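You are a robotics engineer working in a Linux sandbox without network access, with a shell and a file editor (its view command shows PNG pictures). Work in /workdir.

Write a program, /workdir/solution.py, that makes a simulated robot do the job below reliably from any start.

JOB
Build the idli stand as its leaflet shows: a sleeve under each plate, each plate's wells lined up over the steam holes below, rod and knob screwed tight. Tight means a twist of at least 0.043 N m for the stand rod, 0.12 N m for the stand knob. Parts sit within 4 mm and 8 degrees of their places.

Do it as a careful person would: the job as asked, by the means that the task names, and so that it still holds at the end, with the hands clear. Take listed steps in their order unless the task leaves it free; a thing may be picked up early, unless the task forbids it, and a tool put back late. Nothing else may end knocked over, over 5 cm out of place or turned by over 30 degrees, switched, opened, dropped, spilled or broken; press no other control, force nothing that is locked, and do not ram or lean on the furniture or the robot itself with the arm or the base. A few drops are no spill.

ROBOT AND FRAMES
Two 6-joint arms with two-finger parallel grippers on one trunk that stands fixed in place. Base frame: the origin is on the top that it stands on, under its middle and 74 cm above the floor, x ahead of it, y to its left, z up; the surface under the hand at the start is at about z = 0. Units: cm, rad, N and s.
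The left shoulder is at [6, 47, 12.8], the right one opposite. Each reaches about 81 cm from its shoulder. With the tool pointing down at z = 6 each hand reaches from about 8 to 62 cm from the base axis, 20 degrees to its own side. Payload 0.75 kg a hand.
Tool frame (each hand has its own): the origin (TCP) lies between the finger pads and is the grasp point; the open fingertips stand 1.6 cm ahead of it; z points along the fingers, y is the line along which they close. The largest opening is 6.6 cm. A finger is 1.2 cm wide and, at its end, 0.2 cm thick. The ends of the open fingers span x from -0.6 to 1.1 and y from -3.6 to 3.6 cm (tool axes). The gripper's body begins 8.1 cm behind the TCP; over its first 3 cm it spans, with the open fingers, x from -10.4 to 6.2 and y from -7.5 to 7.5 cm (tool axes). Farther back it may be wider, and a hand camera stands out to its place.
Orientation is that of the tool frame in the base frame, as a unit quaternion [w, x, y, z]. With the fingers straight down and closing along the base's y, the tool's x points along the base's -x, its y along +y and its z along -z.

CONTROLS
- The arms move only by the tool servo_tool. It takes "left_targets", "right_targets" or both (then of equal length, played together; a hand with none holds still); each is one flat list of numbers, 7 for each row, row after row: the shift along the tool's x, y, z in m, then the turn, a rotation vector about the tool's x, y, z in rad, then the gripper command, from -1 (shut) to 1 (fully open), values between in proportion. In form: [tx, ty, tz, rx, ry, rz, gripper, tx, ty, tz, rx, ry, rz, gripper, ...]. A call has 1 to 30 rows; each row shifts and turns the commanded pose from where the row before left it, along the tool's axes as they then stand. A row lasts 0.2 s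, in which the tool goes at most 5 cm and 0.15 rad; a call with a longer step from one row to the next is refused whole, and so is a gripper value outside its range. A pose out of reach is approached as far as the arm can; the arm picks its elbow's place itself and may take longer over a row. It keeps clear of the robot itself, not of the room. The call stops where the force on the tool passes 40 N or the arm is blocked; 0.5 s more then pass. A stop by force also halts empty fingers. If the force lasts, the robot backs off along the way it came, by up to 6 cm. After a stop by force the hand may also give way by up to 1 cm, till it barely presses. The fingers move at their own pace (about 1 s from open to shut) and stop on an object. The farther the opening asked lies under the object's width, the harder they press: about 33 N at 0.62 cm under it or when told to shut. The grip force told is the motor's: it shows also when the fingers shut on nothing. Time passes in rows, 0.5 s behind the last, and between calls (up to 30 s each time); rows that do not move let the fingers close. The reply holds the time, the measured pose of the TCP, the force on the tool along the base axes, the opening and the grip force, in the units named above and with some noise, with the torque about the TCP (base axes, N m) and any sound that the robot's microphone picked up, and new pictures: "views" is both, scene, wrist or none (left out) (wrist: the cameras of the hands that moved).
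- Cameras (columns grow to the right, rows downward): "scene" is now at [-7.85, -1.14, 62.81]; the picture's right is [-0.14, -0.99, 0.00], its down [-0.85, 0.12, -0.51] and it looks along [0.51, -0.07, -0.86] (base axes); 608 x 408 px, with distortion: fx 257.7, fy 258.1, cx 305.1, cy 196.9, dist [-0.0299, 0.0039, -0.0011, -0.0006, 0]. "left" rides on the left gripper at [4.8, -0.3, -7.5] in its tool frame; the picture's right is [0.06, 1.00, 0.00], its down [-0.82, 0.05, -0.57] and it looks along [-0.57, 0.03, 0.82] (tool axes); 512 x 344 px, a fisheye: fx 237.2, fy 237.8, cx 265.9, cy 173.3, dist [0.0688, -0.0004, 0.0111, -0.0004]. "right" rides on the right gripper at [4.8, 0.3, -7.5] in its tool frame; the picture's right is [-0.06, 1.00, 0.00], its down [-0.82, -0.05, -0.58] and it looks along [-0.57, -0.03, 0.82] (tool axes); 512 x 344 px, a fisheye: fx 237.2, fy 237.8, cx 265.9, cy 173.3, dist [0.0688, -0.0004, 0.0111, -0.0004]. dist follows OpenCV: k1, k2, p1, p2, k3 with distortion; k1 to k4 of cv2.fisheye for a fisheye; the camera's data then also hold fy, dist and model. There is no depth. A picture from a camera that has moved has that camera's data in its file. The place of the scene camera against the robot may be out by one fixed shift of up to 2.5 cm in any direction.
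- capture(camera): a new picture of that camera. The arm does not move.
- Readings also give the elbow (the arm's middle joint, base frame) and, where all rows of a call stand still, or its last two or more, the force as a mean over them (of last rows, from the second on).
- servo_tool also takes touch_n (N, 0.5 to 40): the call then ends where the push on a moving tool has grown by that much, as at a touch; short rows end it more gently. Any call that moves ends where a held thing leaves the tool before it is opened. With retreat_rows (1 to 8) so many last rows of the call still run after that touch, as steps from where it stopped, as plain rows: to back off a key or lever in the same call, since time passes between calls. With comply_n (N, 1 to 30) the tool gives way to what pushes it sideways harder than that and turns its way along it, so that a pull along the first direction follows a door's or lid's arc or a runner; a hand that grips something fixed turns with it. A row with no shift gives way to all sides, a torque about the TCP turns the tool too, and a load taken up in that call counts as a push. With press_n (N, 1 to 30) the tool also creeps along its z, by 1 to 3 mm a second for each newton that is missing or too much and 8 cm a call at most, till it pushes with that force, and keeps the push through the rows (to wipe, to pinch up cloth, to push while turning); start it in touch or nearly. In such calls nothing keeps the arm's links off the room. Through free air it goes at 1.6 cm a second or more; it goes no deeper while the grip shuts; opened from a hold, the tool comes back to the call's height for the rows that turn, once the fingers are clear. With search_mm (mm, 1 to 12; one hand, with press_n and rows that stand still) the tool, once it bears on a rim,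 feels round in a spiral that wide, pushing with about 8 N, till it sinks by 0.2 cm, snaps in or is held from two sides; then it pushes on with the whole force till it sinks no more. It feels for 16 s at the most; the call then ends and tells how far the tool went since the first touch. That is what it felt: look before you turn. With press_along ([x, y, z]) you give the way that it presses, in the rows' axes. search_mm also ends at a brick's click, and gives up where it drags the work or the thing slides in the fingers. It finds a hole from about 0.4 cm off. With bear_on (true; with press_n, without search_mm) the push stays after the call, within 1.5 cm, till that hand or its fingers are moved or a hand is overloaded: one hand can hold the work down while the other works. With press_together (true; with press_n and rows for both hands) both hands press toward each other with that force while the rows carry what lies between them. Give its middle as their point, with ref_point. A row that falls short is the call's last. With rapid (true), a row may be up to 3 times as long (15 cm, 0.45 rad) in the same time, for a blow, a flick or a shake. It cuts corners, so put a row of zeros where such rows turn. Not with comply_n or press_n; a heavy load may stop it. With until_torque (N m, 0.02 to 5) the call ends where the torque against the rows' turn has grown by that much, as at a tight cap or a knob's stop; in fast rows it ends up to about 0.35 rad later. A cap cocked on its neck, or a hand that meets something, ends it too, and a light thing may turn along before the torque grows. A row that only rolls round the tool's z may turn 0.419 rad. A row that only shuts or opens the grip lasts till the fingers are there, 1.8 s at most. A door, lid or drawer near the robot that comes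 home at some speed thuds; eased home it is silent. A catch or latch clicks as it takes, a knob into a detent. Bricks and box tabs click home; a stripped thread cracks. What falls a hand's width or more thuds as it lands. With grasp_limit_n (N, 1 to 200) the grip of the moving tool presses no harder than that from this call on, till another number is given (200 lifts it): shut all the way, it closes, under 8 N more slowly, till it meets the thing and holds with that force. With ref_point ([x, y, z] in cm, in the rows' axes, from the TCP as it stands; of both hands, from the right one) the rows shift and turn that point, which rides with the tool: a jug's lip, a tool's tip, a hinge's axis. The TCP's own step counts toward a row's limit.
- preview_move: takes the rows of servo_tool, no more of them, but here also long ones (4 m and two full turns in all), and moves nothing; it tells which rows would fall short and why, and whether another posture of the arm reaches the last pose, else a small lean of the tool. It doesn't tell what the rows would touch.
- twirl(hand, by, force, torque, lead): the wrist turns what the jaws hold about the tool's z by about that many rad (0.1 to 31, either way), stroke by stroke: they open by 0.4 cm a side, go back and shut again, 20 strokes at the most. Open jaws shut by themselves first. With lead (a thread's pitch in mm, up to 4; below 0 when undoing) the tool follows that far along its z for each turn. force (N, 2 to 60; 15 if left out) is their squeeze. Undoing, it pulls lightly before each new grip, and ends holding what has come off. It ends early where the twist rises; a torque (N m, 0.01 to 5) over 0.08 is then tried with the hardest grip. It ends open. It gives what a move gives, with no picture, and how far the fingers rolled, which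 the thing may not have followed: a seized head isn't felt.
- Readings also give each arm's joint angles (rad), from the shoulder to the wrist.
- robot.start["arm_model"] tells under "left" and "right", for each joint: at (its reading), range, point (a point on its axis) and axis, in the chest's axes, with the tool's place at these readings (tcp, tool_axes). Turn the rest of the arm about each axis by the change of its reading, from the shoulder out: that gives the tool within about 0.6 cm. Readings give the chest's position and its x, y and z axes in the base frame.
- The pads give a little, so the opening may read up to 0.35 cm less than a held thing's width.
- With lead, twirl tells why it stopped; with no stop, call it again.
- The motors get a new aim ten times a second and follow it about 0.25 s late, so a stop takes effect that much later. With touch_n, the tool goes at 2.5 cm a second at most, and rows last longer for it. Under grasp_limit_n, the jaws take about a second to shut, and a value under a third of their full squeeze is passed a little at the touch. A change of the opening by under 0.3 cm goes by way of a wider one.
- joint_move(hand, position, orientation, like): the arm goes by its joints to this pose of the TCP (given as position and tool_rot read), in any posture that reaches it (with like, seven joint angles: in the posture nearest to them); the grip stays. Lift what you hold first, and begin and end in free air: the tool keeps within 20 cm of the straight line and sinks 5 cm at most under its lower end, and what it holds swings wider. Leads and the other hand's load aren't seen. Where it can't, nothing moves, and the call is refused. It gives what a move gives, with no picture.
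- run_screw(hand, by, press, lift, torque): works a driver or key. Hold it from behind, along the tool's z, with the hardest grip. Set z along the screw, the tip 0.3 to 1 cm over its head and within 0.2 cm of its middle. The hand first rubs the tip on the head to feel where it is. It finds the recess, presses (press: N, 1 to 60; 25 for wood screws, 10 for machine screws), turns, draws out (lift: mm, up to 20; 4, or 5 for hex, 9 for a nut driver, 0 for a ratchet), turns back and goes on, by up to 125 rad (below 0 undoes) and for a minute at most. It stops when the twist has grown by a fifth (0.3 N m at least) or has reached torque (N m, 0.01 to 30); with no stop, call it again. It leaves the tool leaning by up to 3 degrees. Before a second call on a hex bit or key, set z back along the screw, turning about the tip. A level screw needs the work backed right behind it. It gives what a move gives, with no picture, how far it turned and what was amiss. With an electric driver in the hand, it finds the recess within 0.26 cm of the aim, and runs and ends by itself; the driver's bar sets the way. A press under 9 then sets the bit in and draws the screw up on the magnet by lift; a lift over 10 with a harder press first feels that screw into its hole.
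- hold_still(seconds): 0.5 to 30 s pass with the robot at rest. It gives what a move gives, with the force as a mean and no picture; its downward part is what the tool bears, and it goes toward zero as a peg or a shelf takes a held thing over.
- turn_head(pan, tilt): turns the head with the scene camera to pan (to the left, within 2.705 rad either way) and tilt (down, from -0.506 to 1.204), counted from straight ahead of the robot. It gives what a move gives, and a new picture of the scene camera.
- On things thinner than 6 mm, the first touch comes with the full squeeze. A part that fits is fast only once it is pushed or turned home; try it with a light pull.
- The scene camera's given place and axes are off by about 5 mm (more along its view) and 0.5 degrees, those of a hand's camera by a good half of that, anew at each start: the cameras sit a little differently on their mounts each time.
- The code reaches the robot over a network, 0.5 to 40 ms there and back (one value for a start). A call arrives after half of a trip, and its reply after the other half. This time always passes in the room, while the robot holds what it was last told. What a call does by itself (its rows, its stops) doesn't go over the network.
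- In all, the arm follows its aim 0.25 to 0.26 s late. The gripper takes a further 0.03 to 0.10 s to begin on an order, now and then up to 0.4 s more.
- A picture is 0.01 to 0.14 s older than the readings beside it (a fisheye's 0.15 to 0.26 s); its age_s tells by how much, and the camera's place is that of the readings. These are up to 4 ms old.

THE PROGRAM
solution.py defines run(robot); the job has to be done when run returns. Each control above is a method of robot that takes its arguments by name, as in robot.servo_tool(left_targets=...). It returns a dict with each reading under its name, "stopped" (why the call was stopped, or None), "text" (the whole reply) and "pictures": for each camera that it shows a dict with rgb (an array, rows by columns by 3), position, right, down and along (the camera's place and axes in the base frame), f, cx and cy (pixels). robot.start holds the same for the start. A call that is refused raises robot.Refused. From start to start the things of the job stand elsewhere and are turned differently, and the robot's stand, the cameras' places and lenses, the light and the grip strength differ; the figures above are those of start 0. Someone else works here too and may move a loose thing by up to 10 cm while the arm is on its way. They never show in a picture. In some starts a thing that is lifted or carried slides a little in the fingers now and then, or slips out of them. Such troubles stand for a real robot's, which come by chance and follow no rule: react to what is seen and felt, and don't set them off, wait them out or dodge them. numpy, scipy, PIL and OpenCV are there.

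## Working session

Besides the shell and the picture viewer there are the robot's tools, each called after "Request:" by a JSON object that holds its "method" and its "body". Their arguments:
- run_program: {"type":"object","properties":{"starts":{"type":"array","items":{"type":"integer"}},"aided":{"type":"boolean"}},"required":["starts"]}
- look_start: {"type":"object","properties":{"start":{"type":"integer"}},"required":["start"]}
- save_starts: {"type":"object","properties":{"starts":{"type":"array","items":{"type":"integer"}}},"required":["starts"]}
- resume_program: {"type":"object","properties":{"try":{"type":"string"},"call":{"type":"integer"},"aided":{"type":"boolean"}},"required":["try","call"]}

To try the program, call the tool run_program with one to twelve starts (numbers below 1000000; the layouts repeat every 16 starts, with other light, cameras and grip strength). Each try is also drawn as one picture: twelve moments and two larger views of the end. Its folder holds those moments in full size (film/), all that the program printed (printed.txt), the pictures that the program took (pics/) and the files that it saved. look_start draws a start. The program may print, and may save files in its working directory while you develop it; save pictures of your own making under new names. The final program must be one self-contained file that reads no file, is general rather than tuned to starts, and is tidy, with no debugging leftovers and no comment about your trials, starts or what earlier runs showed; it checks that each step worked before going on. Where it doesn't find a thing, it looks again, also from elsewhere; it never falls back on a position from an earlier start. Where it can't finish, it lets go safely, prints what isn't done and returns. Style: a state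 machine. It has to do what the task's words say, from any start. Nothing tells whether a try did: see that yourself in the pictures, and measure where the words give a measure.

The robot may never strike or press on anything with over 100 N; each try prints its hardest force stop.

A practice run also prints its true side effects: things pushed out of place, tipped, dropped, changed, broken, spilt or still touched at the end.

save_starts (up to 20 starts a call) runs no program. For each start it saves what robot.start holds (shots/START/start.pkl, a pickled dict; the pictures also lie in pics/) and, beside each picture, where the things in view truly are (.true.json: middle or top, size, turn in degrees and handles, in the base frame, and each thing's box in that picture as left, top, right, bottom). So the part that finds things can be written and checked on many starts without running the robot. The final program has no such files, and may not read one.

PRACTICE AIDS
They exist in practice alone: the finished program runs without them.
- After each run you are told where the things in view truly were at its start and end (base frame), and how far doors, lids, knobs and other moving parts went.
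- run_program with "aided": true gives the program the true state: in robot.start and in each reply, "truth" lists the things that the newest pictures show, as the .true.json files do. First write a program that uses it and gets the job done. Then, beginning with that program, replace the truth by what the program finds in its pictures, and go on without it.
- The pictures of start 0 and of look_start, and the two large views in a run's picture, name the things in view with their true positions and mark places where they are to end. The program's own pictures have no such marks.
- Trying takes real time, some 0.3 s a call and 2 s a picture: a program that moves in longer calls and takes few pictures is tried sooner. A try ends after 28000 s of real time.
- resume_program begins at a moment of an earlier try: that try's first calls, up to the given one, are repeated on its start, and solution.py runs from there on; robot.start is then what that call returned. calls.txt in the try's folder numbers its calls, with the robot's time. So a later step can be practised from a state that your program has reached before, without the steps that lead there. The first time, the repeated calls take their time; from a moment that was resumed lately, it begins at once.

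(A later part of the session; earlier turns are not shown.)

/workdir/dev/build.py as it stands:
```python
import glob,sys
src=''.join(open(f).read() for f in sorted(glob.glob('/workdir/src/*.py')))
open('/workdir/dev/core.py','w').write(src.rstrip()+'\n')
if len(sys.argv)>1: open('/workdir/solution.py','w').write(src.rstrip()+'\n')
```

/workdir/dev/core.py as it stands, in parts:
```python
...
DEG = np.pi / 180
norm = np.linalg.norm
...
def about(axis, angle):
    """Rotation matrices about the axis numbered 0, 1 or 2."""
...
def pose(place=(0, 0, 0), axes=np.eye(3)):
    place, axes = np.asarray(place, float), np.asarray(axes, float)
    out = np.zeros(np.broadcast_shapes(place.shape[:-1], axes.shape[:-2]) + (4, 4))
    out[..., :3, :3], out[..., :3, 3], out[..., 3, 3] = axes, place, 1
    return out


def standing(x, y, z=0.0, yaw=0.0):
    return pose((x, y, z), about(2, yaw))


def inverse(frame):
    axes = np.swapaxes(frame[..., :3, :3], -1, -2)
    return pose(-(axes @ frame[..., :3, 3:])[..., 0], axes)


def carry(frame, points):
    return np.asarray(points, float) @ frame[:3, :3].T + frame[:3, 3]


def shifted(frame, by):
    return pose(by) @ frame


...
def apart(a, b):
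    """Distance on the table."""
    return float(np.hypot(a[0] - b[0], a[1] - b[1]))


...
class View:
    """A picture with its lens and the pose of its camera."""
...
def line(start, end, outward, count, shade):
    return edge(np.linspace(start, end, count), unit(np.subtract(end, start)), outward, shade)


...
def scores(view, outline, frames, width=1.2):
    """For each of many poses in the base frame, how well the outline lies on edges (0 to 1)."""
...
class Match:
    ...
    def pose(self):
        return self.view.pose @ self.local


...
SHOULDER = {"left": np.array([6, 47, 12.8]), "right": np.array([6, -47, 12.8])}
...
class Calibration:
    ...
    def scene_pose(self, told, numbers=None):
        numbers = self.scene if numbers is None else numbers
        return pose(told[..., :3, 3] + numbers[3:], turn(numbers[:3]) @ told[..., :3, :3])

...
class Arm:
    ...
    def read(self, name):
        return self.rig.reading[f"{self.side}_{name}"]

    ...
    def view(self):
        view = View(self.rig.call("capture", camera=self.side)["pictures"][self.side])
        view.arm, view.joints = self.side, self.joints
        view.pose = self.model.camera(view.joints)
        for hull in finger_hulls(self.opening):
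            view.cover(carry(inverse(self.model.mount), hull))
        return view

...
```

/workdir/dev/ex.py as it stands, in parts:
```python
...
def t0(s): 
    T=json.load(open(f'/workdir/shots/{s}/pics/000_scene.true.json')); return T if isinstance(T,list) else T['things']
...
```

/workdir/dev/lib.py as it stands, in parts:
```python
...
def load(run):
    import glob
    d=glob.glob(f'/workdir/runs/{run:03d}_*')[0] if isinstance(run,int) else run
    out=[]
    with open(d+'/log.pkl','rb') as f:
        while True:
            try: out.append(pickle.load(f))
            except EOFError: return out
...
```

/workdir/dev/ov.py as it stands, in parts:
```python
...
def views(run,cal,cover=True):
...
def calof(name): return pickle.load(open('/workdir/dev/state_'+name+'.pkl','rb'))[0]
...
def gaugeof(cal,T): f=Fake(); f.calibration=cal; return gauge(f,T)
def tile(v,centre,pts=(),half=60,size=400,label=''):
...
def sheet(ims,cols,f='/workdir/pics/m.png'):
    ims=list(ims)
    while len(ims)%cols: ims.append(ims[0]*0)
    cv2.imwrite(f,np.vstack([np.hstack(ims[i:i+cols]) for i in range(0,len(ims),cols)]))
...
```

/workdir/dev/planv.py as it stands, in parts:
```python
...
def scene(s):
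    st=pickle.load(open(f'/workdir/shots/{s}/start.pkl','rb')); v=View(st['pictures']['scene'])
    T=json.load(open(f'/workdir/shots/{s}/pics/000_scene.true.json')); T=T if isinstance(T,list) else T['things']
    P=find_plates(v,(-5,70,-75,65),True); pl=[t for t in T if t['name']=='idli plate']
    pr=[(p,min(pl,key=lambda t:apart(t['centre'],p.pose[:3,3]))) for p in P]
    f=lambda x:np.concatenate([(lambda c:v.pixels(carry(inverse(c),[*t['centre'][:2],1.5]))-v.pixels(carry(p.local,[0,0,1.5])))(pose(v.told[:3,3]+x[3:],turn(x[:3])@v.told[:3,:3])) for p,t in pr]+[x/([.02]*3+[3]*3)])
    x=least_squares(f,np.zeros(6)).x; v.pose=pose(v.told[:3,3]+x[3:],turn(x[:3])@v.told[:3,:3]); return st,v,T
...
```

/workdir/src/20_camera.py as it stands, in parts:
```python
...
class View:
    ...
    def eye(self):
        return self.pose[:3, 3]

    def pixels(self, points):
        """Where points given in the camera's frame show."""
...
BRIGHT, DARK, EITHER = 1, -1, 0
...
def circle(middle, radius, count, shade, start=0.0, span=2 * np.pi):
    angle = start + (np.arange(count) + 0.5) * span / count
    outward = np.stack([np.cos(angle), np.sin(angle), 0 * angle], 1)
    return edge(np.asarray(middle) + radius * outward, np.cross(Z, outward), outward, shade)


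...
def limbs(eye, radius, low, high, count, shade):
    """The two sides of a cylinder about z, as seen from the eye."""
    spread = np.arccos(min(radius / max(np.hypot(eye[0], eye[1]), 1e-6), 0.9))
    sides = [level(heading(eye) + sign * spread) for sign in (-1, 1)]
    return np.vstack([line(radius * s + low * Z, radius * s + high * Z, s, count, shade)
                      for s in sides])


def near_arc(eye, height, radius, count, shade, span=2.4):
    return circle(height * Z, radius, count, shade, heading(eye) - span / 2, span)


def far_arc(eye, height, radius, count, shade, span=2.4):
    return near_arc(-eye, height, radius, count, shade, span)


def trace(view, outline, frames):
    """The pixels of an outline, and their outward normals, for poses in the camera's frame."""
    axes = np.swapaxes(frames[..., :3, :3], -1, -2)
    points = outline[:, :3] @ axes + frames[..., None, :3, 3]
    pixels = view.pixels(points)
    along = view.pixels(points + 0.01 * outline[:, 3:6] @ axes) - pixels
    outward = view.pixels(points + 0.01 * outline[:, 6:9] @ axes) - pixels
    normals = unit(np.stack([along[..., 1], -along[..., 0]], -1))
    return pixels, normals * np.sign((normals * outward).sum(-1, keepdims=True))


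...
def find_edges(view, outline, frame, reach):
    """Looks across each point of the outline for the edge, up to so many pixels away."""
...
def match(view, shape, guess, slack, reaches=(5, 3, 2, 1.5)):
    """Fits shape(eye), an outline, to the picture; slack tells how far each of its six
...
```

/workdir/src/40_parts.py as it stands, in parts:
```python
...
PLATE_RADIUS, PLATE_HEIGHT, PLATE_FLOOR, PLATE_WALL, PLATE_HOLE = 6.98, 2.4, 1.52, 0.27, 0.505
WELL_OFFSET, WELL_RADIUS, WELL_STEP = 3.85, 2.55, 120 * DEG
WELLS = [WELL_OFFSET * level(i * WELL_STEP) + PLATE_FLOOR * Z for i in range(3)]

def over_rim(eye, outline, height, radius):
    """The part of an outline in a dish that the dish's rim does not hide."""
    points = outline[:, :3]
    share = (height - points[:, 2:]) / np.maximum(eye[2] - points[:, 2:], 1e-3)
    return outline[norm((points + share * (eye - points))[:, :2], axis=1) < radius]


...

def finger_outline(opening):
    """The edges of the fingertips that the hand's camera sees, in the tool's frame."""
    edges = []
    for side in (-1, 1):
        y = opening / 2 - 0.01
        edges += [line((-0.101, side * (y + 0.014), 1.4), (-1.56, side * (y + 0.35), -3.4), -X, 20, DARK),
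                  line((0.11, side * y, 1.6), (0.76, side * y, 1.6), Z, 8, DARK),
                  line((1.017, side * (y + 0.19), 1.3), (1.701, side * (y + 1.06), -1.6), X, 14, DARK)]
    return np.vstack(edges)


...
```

```bash
cd /workdir
cat runs/007_start0/solution.py; cat dev/tcal.py | head -50; cat > /tmp/a.py <<'E'
import sys; sys.path.insert(0,'/workdir/dev')
from ov import *
for s in range(16):
    T=t0(s); h=[t for t in T if t['name']=='sleeve holder'][0]; H=standing(*h['centre'][:2],0,h['yaw']*DEG)
    f=[t for t in T if 'foot' in t['name']][0]; k=[t for t in T if 'knob' in t['name']]; r=[t for t in T if 'rod' in t['name']][0]
    print(s,len(T),'foot',f['centre'][:2],round(min(apart(f['centre'],SHOULDER[x]) for x in SHOULDER),1),'near',sorted(round(apart(t['centre'],f['centre'])-t['size'][0]/2-5.8,1) for t in T if t is not f and t is not h and t is not r)[:3],'knob',k and k[0]['centre'],'rod',carry(inverse(H),r['centre']),r['tilt'],'onboard',[carry(inverse(H),t['centre']).round(1).tolist() for t in T if 'spacer' in t['name'] and t['centre'][2]!=1.4])
E
OMP_NUM_THREADS=1 python3 /tmp/a.py
```

```text
import sys; sys.path.insert(0,'/workdir/dev')
from ex import *
def run(robot):
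    rig=Rig(Rec(robot)); cal=rig.calibration; L,R=rig.arms['left'],rig.arms['right']
    for s in SHOULDER: measure_fingers(rig,s)
    print(rig.call('preview_move',left_targets=[0,0,-0.01,0,0,0,1])['text'])
    for a,y in ((L,47),(R,-47)):
        T=hand(30,y,28,0); jgo(a,T); rep(a,T)
    p=R.told; 
    r=rig.call('joint_move',hand='right',position=[31.,-47.,28.],orientation=[0,0,1.,0],like=R.read('joint angles')); print(r['text'][:200]); print(R.read('position'),R.read('tool_rot'))
    R.aim=shifted(hand(31,-47,28,0),-SHOULDER['right'])
    r=rig.call('turn_head',pan=0.,tilt=1.0); v=View(r['pictures']['scene'])
    P=find_plates(v,(-5,70,-75,65),True)
    for p in P: cal.add_plate(p,5)
    print(np.array(cal.marks))
    for a,sg in ((L,1),(R,-1)):
        mine=sorted([m for m in cal.marks if m[1]*sg>0],key=lambda m:-abs(m[1]))[:3]
        for k,m in enumerate(mine):
            az0=heading(m[:2]-SHOULDER[a.side][:2])/DEG
            for daz,tilt,z in (((-50,50,-30)[k],(10,0,25)[k],12),((40,-40,60)[k],(25,20,5)[k],17)):
                T=hand(0,0,z,az0+daz,tilt); c=T@CAMERA_MOUNT[a.side]; d=c[:3,:3]@unit(np.array([0,-.25,1.])); hit=c[:3,3]+d*(1.5-c[2,3])/d[2]
                T=shifted(T,[m[0]-hit[0],m[1]-hit[1],0]); q=a.model.joints_for(T)
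                if not within_range(q) or (T[0,3]>38 and -20<T[1,3]<30): print('skip'); continue
                jgo(a,T); a.send([a.aim]); v=a.view(); x,y=v.eye[:2]; P=find_plates(v,(x-35,x+35,y-35,y+35),True)
                for p in P: cal.add_plate(p,7)
                e=cal.solve(); print(len(P),e.max().round(1),end='; ')
        jgo(a,hand(30,47*sg,28,0))
    print(np.array(cal.marks)); save(rig,'cal0'); print('saved at',rig.robot.n)
    for T in (hand(25,-25,22,40,30),hand(25,-25,12,40,30),hand(27,-22,12,40,30),hand(27,-22,24,40,30),hand(26.7,-22,24,40,30),hand(40,-40,10,0,0)):
        lgo(R,T); rep(R,T,'go'); n=rig.robot.n; R.settle(T); rep(R,T,'settled')
import sys,time; sys.path.insert(0,'/workdir/dev')
from lib import load,pickle
from core import *
np.set_printoptions(precision=2,suppress=True,linewidth=170)
def joints(r,h): return np.array(r[h+'_joint angles'])[[0,1,3,4,5,6]]*JOINT_SIGN[h]
def hview(r,h,cal,cover=True):
    v=View(r['pictures'][h]); v.arm=h; v.joints=joints(r,h); m=cal.models[h]; v.pose=m.camera(v.joints)
    if cover:
        for hull in finger_hulls(r[h+'_grip_width']): v.cover(carry(inverse(m.mount),hull))
    return v
def fing(r,h,cal):
    v=View(r['pictures'][h]); v.pose=CAMERA_MOUNT[h]; o=finger_outline(r[h+'_grip_width'])
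    G=pose(np.array(list(itertools.product(np.arange(-.8,.81,.16),repeat=3))))
    m=match(v,lambda e:o,G[scores(v,o,G,2).argmax()],[.005]*3+[.5]*3,(5,3,2,1.5))
    if m.quality>.8: cal.add_fingers(h,m)
def calib(run,sub=1):
    L=load('/workdir/runs/'+run); cal=Calibration(); t=time.time()
    for h in SHOULDER: fing(L[0][2],h,cal)
    for nm,kw,r,_ in L[1:]:
        if 'scene' in r.get('pictures',{}):
            v=View(r['pictures']['scene']); P=find_plates(v,(-5,70,-75,65),True); print('scene',len(P),[round(p.quality,2) for p in P])
            for p in P: cal.add_plate(p,5)
            break
    n={'left':0,'right':0}
    for i,(nm,kw,r,_) in enumerate(L[1:]):
        for h in SHOULDER:
            if h in r.get('pictures',{}) and h+'_position' in r:
                n[h]+=1
                if n[h]%sub: continue
                v=hview(r,h,cal); x,y=v.eye[:2]; P=find_plates(v,(x-35,x+35,y-35,y+35),True)
                for p in P: cal.add_plate(p,7)
                if n[h]<=sub*2: cal.solve()
    t1=time.time(); e=cal.solve(); print(run,len(cal.sightings),'marks',len(cal.marks),'t',round(t1-t,1),round(time.time()-t1,1),'miss',np.percentile(e,[50,80,95,100]))
    return L,cal
if __name__=='__main__':
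  for run in sys.argv[2:]:
    L,cal=calib(run,int(sys.argv[1]))
    for h,m in cal.models.items(): x=m.numbers; print(h,x[:6]/DEG,x[6:12]/DEG,x[12:15]/DEG,x[15:18],x[18:21]/DEG,x[21:])
    print('scene',cal.scene[:3]/DEG,cal.scene[3:])
    T=pickle.load(open('/workdir/runs/'+run+'/true.pkl','rb'))
    for h in SHOULDER:
        E=[]
        for i,hh,R,p,_,_ in T:
            if hh==h:
                c=cal.models[h].camera(joints(L[i][2],h)); tc=pose(p,R); E.append(np.r_[turn_of(c[:3,:3]@R.T)/DEG,carry(c,[0,0,12])-carry(tc,[0,0,12])])
        print(h,'mean',np.mean(E,0),'sd',np.std(E,0))
0 16 foot [29.8, 6.6] 46.9 near [1.6, 3.0, 5.1] knob [13.5, -19.7, 1.6] rod [-7.1  -0.22 11.6 ] 1 onboard []
1 16 foot [23.2, -12.5] 38.5 near [3.2, 8.7, 9.0] knob [5.7, -20.7, 1.6] rod [-7.01 -0.26 11.6 ] 1 onboard [[-8.0, -3.8, 2.4], [-7.2, 6.0, 1.0]]
2 16 foot [28.1, -0.1] 51.8 near [4.1, 4.2, 7.2] knob [11.4, -12.0, 1.6] rod [-7.11 -0.25 11.6 ] 1 onboard [[11.6, 1.8, 1.0]]
3 16 foot [12.9, -13.9] 33.8 near [3.7, 9.2, 9.6] knob [9.7, -24.4, 1.6] rod [-7.1 -0.2 11.6] 1 onboard []
4 16 foot [20.7, 4.6] 44.9 near [3.8, 4.2, 5.1] knob [24.2, -7.3, 1.6] rod [-7.  -0.3 11.6] 1 onboard []
5 16 foot [30.6, -6.7] 47.2 near [4.6, 4.9, 6.9] knob [29.4, -18.8, 1.6] rod [-7.1  -0.22 11.6 ] 1 onboard [[3.4, 1.8, 2.4]]
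6 16 foot [27.4, -7.5] 44.9 near [3.2, 5.2, 6.3] knob [17.6, -18.7, 1.6] rod [-7.04 -0.19 11.6 ] 1 onboard []
7 16 foot [30.2, 0.4] 52.5 near [2.8, 6.4, 9.9] knob [8.0, -0.2, 1.6] rod [-7.  -0.2 11.6] 1 onboard []
8 16 foot [18.4, -10.5] 38.5 near [5.7, 6.1, 6.3] knob [25.1, -22.5, 1.6] rod [-7.  -0.2 11.6] 1 onboard []
9 16 foot [26.3, -13.8] 38.9 near [7.2, 8.2, 8.3] knob [37.0, -25.1, 1.6] rod [-7.1 -0.2 11.6] 1 onboard [[-5.8, 3.5, 2.4]]
10 16 foot [14.3, 0.6] 47.1 near [6.6, 8.3, 9.6] knob [29.8, 2.4, 1.6] rod [-7.1 -0.2 11.6] 1 onboard []
11 16 foot [22.0, -4.8] 45.1 near [3.2, 6.6, 6.7] knob [4.1, -9.4, 1.6] rod [-7.1 -0.2 11.6] 1 onboard [[0.1, 2.4, 2.4]]
12 16 foot [30.3, 3.0] 50.3 near [7.5, 7.6, 10.3] knob [22.2, -9.5, 1.6] rod [-7.   -0.22 11.6 ] 1 onboard []
13 16 foot [13.2, -1.3] 46.3 near [5.9, 6.2, 6.3] knob [31.0, -4.0, 1.6] rod [-7.1 -0.3 11.6] 1 onboard []
14 16 foot [18.6, -12.9] 36.4 near [6.4, 7.6, 8.5] knob [9.4, -32.6, 1.6] rod [-7.1 -0.2 11.6] 1 onboard [[4.2, 3.3, 2.4], [-2.2, 3.9, 2.4]]
15 16 foot [23.5, -9.5] 41.4 near [3.1, 5.0, 5.9] knob [41.1, -28.1, 1.6] rod [-7.04 -0.18 11.6 ] 1 onboard []
```

```bash
cd /workdir && cat > /tmp/a.py <<'E'
import sys; sys.path.insert(0,'/workdir/dev')
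from ov import *
from planv import scene
ims=[]
for s in (1,2,5,9,11,14):
    st,v,T=scene(s); h=[t for t in T if t['name']=='sleeve holder'][0]
    print(s,h['centre'],h['yaw'],[(t['centre'],t['yaw'],t['tilt']) for t in T if 'spacer' in t['name'] and apart(t['centre'],h['centre'])<16])
    ims.append(tile(v,h['centre'],half=60,size=600,label=s))
sheet(ims,3)
E
OMP_NUM_THREADS=1 python3 /tmp/a.py
```

```text
1 [39.3, -10.0, 2.0] -88.0 [([35.2, -2.1, 2.4], -52.0, 0), ([45.0, -2.6, 1.0], 94.0, 90), ([35.1, -22.6, 1.4], 64.0, 0)]
2 [42.0, -3.7, 2.0] -88.0 [([42.2, 9.8, 1.4], 154.0, 0), ([44.2, -15.2, 1.0], -178.0, 90), ([50.0, 2.0, 1.4], -1.0, 0)]
5 [44.8, -8.2, 2.0] -91.0 [([36.6, -19.1, 1.4], 103.0, 0), ([46.5, -11.6, 2.4], -55.0, 0)]
9 [38.7, -12.5, 2.0] -90.0 [([42.2, -6.7, 2.4], 75.0, 0), ([35.7, 2.0, 1.4], -79.0, 0)]
11 [38.7, -2.5, 2.0] -90.0 [([27.2, 7.7, 1.4], 6.0, 0), ([41.1, -2.6, 2.4], -98.0, 0), ([32.0, -3.5, 1.4], -180.0, 0), ([39.2, -17.5, 1.4], -132.0, 0), ([44.2, -15.2, 1.4], 22.0, 0)]
14 [38.7, -12.5, 2.0] -90.0 [([42.0, -16.7, 2.4], -23.0, 0), ([43.3, 0.0, 1.4], 7.0, 0), ([42.6, -10.3, 2.4], 32.0, 0), ([30.7, -18.4, 1.4], 94.0, 0), ([44.1, -26.4, 1.4], 146.0, 0)]
```

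View /workdir/pics/m.png

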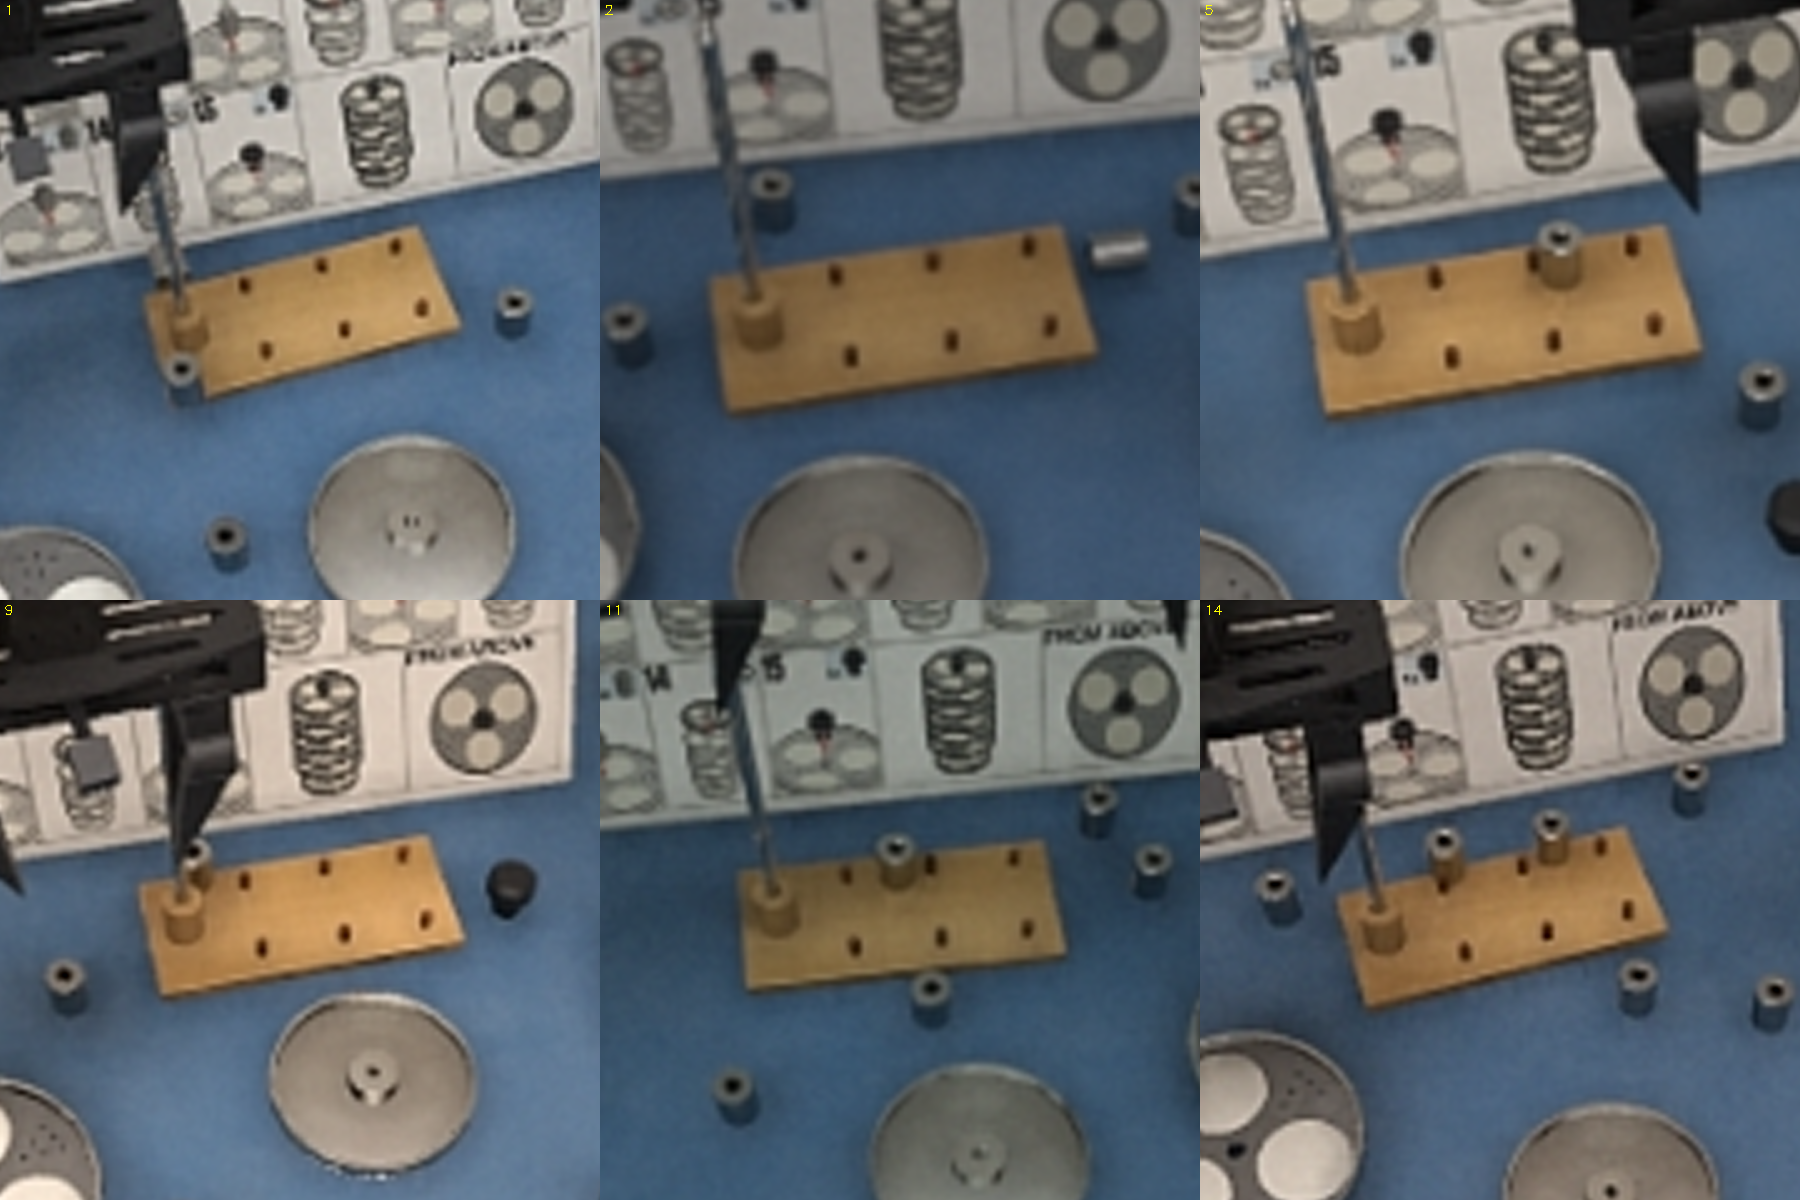

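```bash
cd /workdir && cat > /tmp/a.py <<'E'
import sys; sys.path.insert(0,'/workdir/dev')
from ov import *
cal=calof('rod3'); G=gaugeof(cal,t0(0))
L=load('/workdir/runs/007_start0')
r=[r for nm,kw,r,_ in L if nm=='turn_head'][0]; v=View(r['pictures']['scene']); v.pose=cal.scene_pose(v.told)
V=[v]+[x[1] for x in views('022_start0',cal)+views('024_start0',cal)+views('023_start0',cal)+views('009_start0',cal)]
def shape(w,h):
    return np.vstack([line((0,-w/2,0),(0,w/2,0),-Z,40,BRIGHT),line((0,-w/2,h),(0,w/2,h),Z,20,EITHER),line((0,-w/2,0),(0,-w/2,h),-Y,30,EITHER),line((0,w/2,0),(0,w/2,h),Y,30,EITHER)])
def fr(p): return standing(p[0],p[1],p[6],p[2])@pose(axes=about(1,p[3]))
def f(p,wd): return -sum(scores(u,shape(p[4],p[5]),fr(p),wd) for u in V[:1]*8+V[1:])
from scipy.optimize import differential_evolution
o=differential_evolution(f,[(50,57),(0,8),(-.1,.1),(0,.5),(38,46),(24,36),(0,.6)],args=(2,),popsize=10,maxiter=60,seed=1,polish=False,tol=1e-4); p=o.x; print(p,p[3]/DEG,o.fun, carry(inverse(G),[p[0],p[1],0]))
P=carry(fr(p),shape(p[4],p[5])[:,:3])
sheet([tile(u,carry(u.pose,[0,0,10]),[P],half=260,size=520) for u in [V[k] for k in (0,3,4,7,9,10)]],3)
E
OMP_NUM_THREADS=1 timeout 500 python3 /tmp/a.py
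```

```text
[52.22  2.56  0.01  0.5  41.74 25.08  0.39] 28.45892871044869 -23.170357191274253 [52.52  2.56  0.  ]
```

View /workdir/pics/m.png

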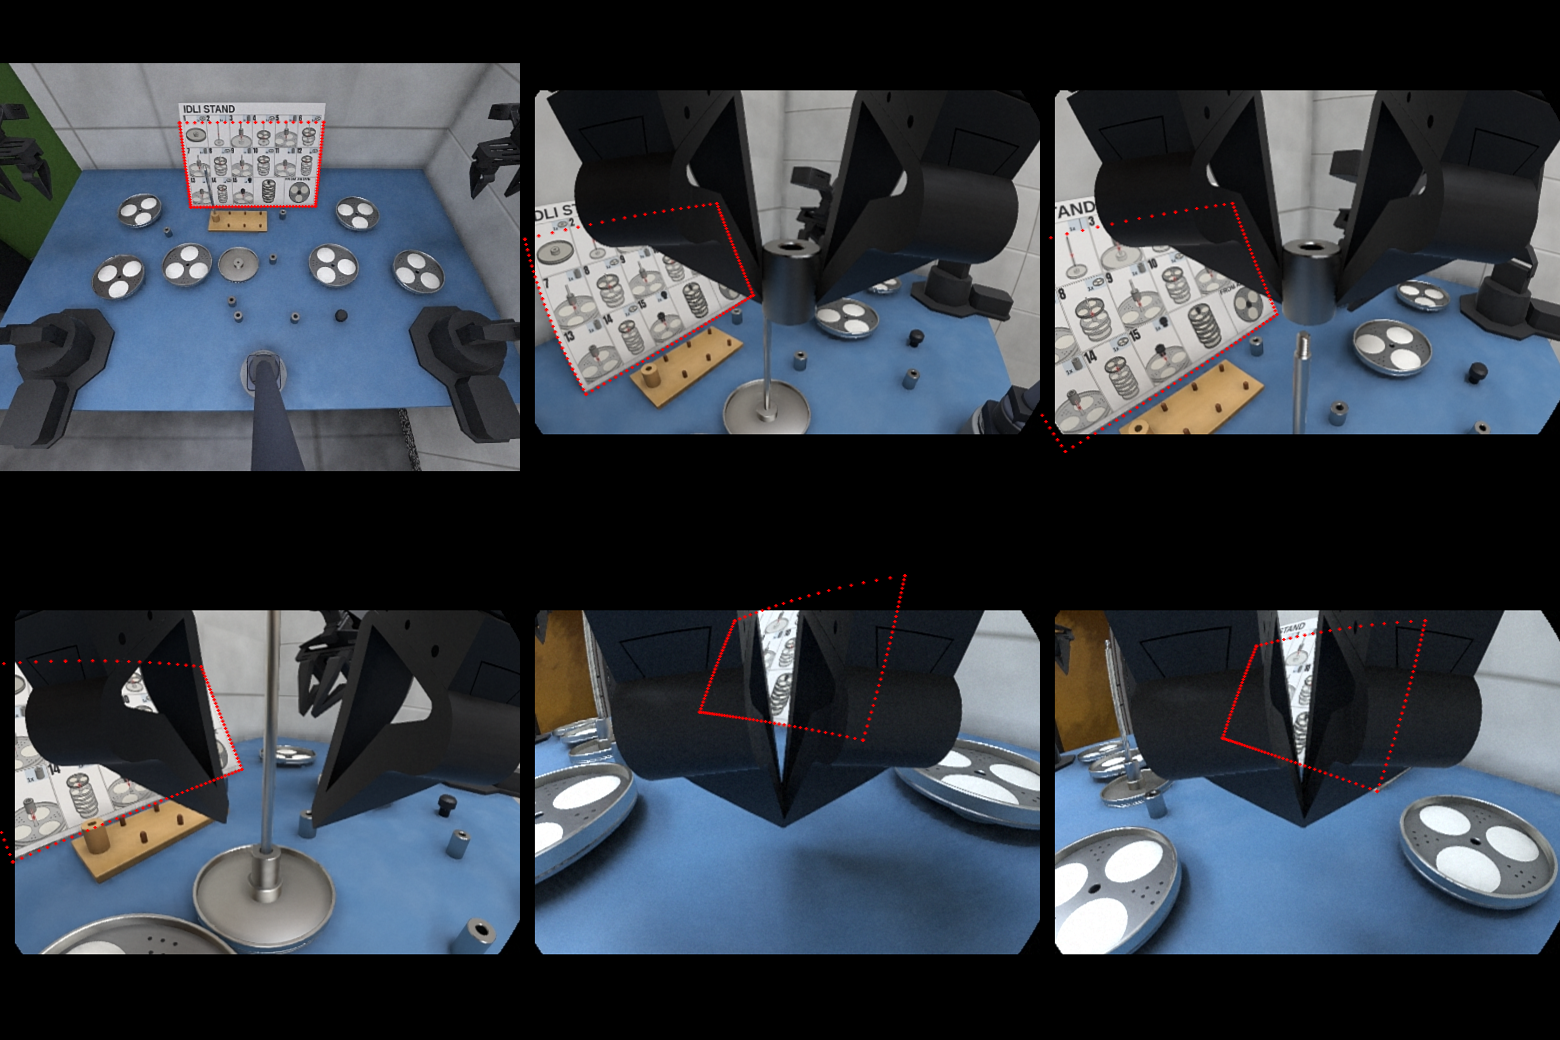

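```bash
cd /workdir
cat > /tmp/a.py <<'E'
import sys; sys.path.insert(0,'/workdir/dev')
from ov import *
cal=calof('rod3'); G=gaugeof(cal,t0(0))
V=views('022_start0',cal); W=views('018_start0',cal); U=views('019_start0',cal); Q=views('024_start0',cal)
ims=[]
ims.append(tile(V[0][1],carry(G,[17.9,7.9,1.4]),half=40))
ims.append(tile(V[1][1],carry(G,[17.7,7.8,1.4]),half=60))
ims.append(tile(V[3][1],carry(G,[29.9,7.3,24]),half=60))
ims.append(tile(V[3][1],carry(G,[30,7.5,21]),half=30))
ims.append(tile(V[4][1],carry(G,[30,7.5,21]),half=30))
ims.append(tile(W[4][1],carry(G,[29.9,6.5,21.7]),half=30))
ims.append(tile(W[3][1],carry(G,[29.9,6.5,21.7]),half=30))
ims.append(tile(V[5][1],carry(G,[13.5,-19.7,1.6]),half=20))
ims.append(tile(U[0][1],carry(G,[29.9,6.5,1.8]),half=45))
ims.append(tile(U[1][1],carry(G,[30.4,7.3,1.8]),half=45))
ims.append(tile(V[5][1],carry(G,[46,14.4,2]),half=45))
ims.append(tile(Q[-2][1],carry(G,[46,3,1]),half=90))
sheet(ims,4)
E
OMP_NUM_THREADS=1 timeout 500 python3 /tmp/a.py
```

```text
(no output)
```

View /workdir/pics/m.png

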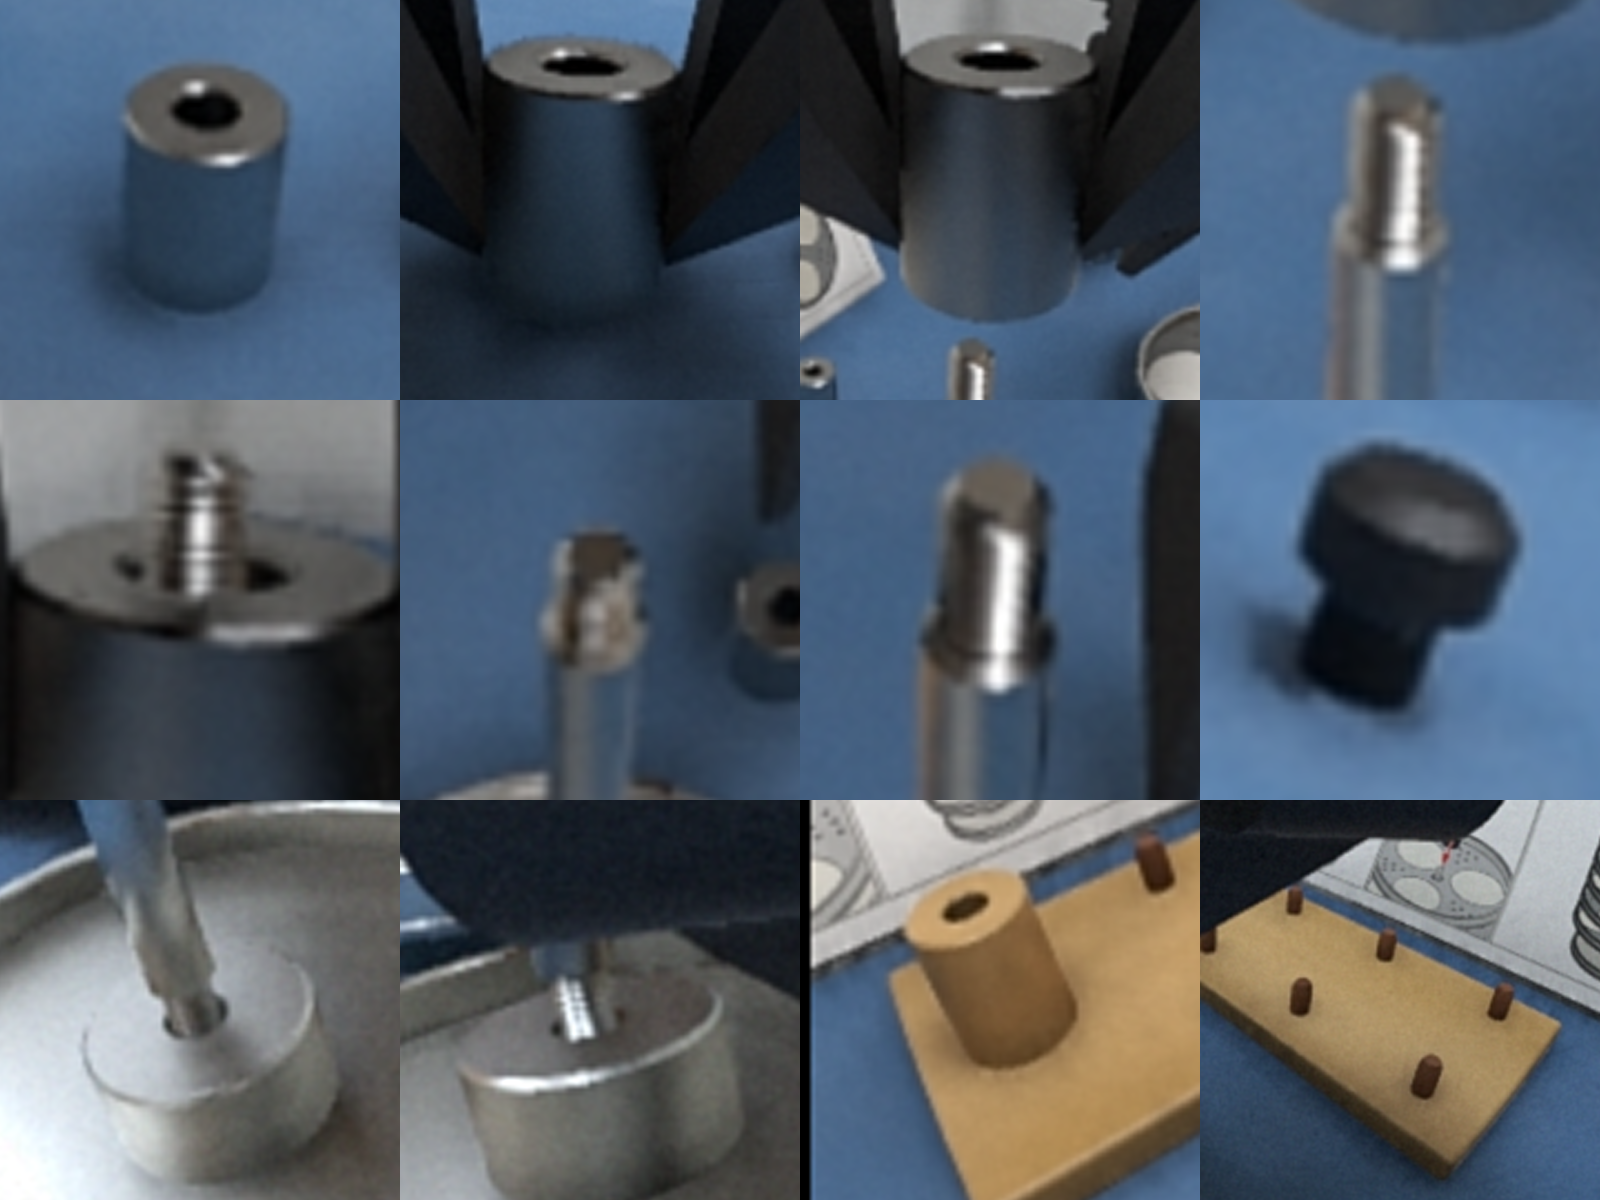

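```bash
cd /workdir && python3 - <<'E'
s=open('src/20_camera.py').read()
s=s.replace('''def trace(view, outline, frames):''','''def barrel(eye, radius, low, high, count, shade):
    """The silhouette of a cylinder about z."""
    top = (far_arc if eye[2] > high else near_arc)(eye, high, radius, count, shade)
    bottom = (far_arc if eye[2] < low else near_arc)(eye, low, radius, count, shade)
    top[:, 8], bottom[:, 8] = 1, -1
    return np.vstack([limbs(eye, radius, low + 0.1, high - 0.1, count, shade), top, bottom])


def behind(eye, outline, height, radius):
    """Which points of an outline are seen through a level disc about z."""
    points = outline[:, :3]
    share = (height - points[:, 2:]) / (eye[2] - points[:, 2:] + 1e-9)
    return (norm((points + share * (eye - points))[:, :2], axis=1) < radius) & (abs(share[:, 0] - 0.5) < 0.5)


def trace(view, outline, frames):''')
open('src/20_camera.py','w').write(s.rstrip()+'\n')
s=open('src/40_parts.py').read()
a=s.index('def over_rim'); b=s.index('def finger_outline')
s=s[:a].rstrip()+'''
FOOT_RADIUS, FOOT_RIM, FOOT_FLOOR, FOOT_WALL = 5.7, 1.25, 0.4, 0.27
BOSS_RADIUS, BOSS_TOP, BOSS_HOLE = 1.3, 1.8, 0.36
SLEEVE_RADIUS, SLEEVE_HEIGHT, SLEEVE_HOLE = 1.1, 2.8, 0.46
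ROD_RADIUS, ROD_LENGTH, THREAD_RADIUS, TIP_LENGTH, STUB_LENGTH = 0.4, 21.1, 0.3, 1.2, 1.3
KNOB_RADIUS, KNOB_HEIGHT, KNOB_BRIM, NECK_RADIUS, NECK_HEIGHT = 1.5, 3.2, 2.9, 0.9, 1.8


def plate_outline(eye):
    floor = np.vstack([circle(well, WELL_RADIUS, 40, BRIGHT) for well in WELLS]
                      + [circle(PLATE_FLOOR * Z, PLATE_HOLE, 12, DARK)])
    return np.vstack([floor[behind(eye, floor, PLATE_HEIGHT, PLATE_RADIUS - PLATE_WALL - 0.2)],
                      far_arc(eye, PLATE_HEIGHT, PLATE_RADIUS, 36, BRIGHT, 2.8)])


def boss_outline(eye):
    return np.vstack([circle(BOSS_TOP * Z, BOSS_RADIUS, 24, EITHER),
                      limbs(eye, BOSS_RADIUS, FOOT_FLOOR + 0.2, BOSS_TOP - 0.2, 4, EITHER)])


def foot_outline(eye):
    return np.vstack([circle(FOOT_RIM * Z, FOOT_RADIUS, 72, BRIGHT), boss_outline(eye)])


def sleeve_outline(eye):
    outline = [barrel(eye, SLEEVE_RADIUS, 0, SLEEVE_HEIGHT, 10, EITHER)]
    end = np.clip(eye[2], 0, SLEEVE_HEIGHT)
    if abs(eye[2] - end) > 0.15 * norm(eye):
        outline += [near_arc(eye, end, SLEEVE_RADIUS, 10, EITHER), circle(end * Z, SLEEVE_HOLE, 14, DARK)]
    return np.vstack(outline)


def knob_outline(eye):
    head = barrel(eye, KNOB_RADIUS, NECK_HEIGHT, KNOB_BRIM, 12, DARK)
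    neck = barrel(eye, NECK_RADIUS, 0, NECK_HEIGHT, 8, DARK)
    neck = neck[(neck[:, 2] < NECK_HEIGHT) & ~behind(eye, neck, NECK_HEIGHT, KNOB_RADIUS + 0.1)]
    return np.vstack([head, neck])


def stub_outline(eye, shaft=2.5):
    """The upper end of the rod with so much of its shaft; the frame lies in its top."""
    return np.vstack([barrel(eye, THREAD_RADIUS, 0.2 - STUB_LENGTH, -0.03, 8, EITHER)[:-8],
                      limbs(eye, ROD_RADIUS, -STUB_LENGTH - shaft, -STUB_LENGTH - 0.1, int(3 * shaft), EITHER),
                      near_arc(eye, -STUB_LENGTH - 0.05, ROD_RADIUS, 5 * (shaft > 0), EITHER)])


def tip_outline(eye, shaft=4.0):
    """The lower end of the rod with so much of its shaft."""
    return np.vstack([limbs(eye, THREAD_RADIUS, 0.1, TIP_LENGTH - 0.35, 6, EITHER),
                      near_arc(eye, 0.03, THREAD_RADIUS - 0.02, 8, EITHER),
                      near_arc(eye, TIP_LENGTH, ROD_RADIUS - 0.02, 5, EITHER),
                      limbs(eye, ROD_RADIUS, TIP_LENGTH + 0.1, TIP_LENGTH + shaft, int(4 * shaft), EITHER)])


'''+s[b:]
open('src/40_parts.py','w').write(s)
E
python3 dev/build.py; cat >> dev/ov.py <<'E'
def opts(m,shape):
    o=shape(inverse(m.local)[:3,3]); f,n,w,sh=find_edges(m.view,o,m.local,1.5); px=m.view.pixels(carry(m.local,o[:,:3]))
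    ok=(w>.5)&(abs(((px-f)*n).sum(1))<.8)
    return [px[~ok&sh],px[ok]]
E
cat > /tmp/a.py <<'E'
import sys; sys.path.insert(0,'/workdir/dev')
from ov import *
cal=calof('rod3'); G=gaugeof(cal,t0(0))
V=views('022_start0',cal); W=views('018_start0',cal); U=views('019_start0',cal); Q=views('024_start0',cal); R=views('009_start0',cal)
ims=[]
def go(v,shape,p,half,zc=0,sl=.3):
    g=G@standing(*p); o=shape(inverse(g)[:3,:3]@v.eye+inverse(g)[:3,3])
    F=np.array([shifted(g,d) for d in itertools.product(np.arange(-.5,.51,.1),np.arange(-.5,.51,.1),[0])]); g=F[scores(v,o,F).argmax()]
    m=match(v,shape,g,[.01,.01,.01,.5,.5,sl],(3,2,1.5)); print(shape.__name__,p,carry(inverse(G),m.pose[:3,3])-p,round(m.quality,2),round(m.shown,2))
    ims.append(tile(v,carry(m.pose,[0,0,zc]),opts(m,shape),half=half))
go(V[0][1],sleeve_outline,[17.9,7.9,0],40,1.4)
go(V[1][1],sleeve_outline,[17.7,7.8,0],60,1.4)
go(V[3][1],sleeve_outline,[29.9,7.3,22.8],60,1.4)
go(V[3][1],stub_outline,[30,7.5,21.7],40,-1)
go(V[2][1],stub_outline,[30,7.5,21.7],40,-1)
go(W[4][1],stub_outline,[29.9,6.5,22.3],40,-1)
go(W[3][1],stub_outline,[29.9,6.5,22.3],40,-1)
go(V[5][1],knob_outline,[13.5,-19.7,0],20,1.6)
go(U[0][1],foot_outline,[29.9,6.5,0],120,1)
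go(U[1][1],foot_outline,[30.4,7.3,0],140,1)
go(W[0][1],foot_outline,[29.8,6.7,0],100,1)
go(W[4][1],foot_outline,[29.9,6.5,0],60,1)
print([(i,v.arm,[t['foot_top_z'] for t in T if 'rod' in t['name']]) for i,v,T,_ in R])
for i,v,T,_ in R[-3:]:
    t=[t for t in T if 'rod' in t['name']]
    if t: go(v,tip_outline,[*t[0]['centre'][:2],t[0]['foot_top_z'][0]],40,1)
sheet(ims,4)
E
OMP_NUM_THREADS=1 timeout 500 python3 /tmp/a.py
```

```text
sleeve_outline [17.9, 7.9, 0] [ 0.11 -0.47 -0.2 ] 0.79 1.0
sleeve_outline [17.7, 7.8, 0] [ 0.48 -0.4   0.11] 0.48 0.66
sleeve_outline [29.9, 7.3, 22.8] [ 0.2  -0.18  0.06] 0.74 0.64
stub_outline [30, 7.5, 21.7] [ 0.18 -0.14 -0.03] 0.61 1.0
stub_outline [30, 7.5, 21.7] [-0.03 -0.51  0.03] 0.08 0.81
stub_outline [29.9, 6.5, 22.3] [ 0.01  0.02 -0.03] 0.65 1.0
stub_outline [29.9, 6.5, 22.3] [ 0.24 -0.35 -0.07] 0.63 1.0
knob_outline [13.5, -19.7, 0] [-0.04 -0.71 -0.01] 0.87 1.0
foot_outline [29.9, 6.5, 0] [-0.12 -0.25 -0.1 ] 0.48 0.82
foot_outline [30.4, 7.3, 0] [-0.03 -0.22 -0.1 ] 0.46 0.58
foot_outline [29.8, 6.7, 0] [-0.26 -0.27 -0.1 ] 0.74 0.87
foot_outline [29.9, 6.5, 0] [-0.16  0.15  0.49] 0.8 1.0
[(3, 'left', [[1.0, 22.1]]), (5, 'left', [[1.0, 22.1]]), (10, 'left', [[1.0, 22.1]]), (12, 'left', [[1.0, 22.1]]), (14, 'left', [[4.7, 25.8]]), (20, 'left', [[3.0, 24.1]]), (23, 'right', [[3.1, 24.2]])]
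tip_outline [46.1, 14.4, 4.7] [-0.16  0.13 -0.  ] 0.49 1.0
tip_outline [29.7, 6.6, 3.0] [ 0.25 -0.27 -0.06] 0.86 1.0
tip_outline [29.7, 6.5, 3.1] [-0.14 -0.47 -0.08] 0.88 1.0
```

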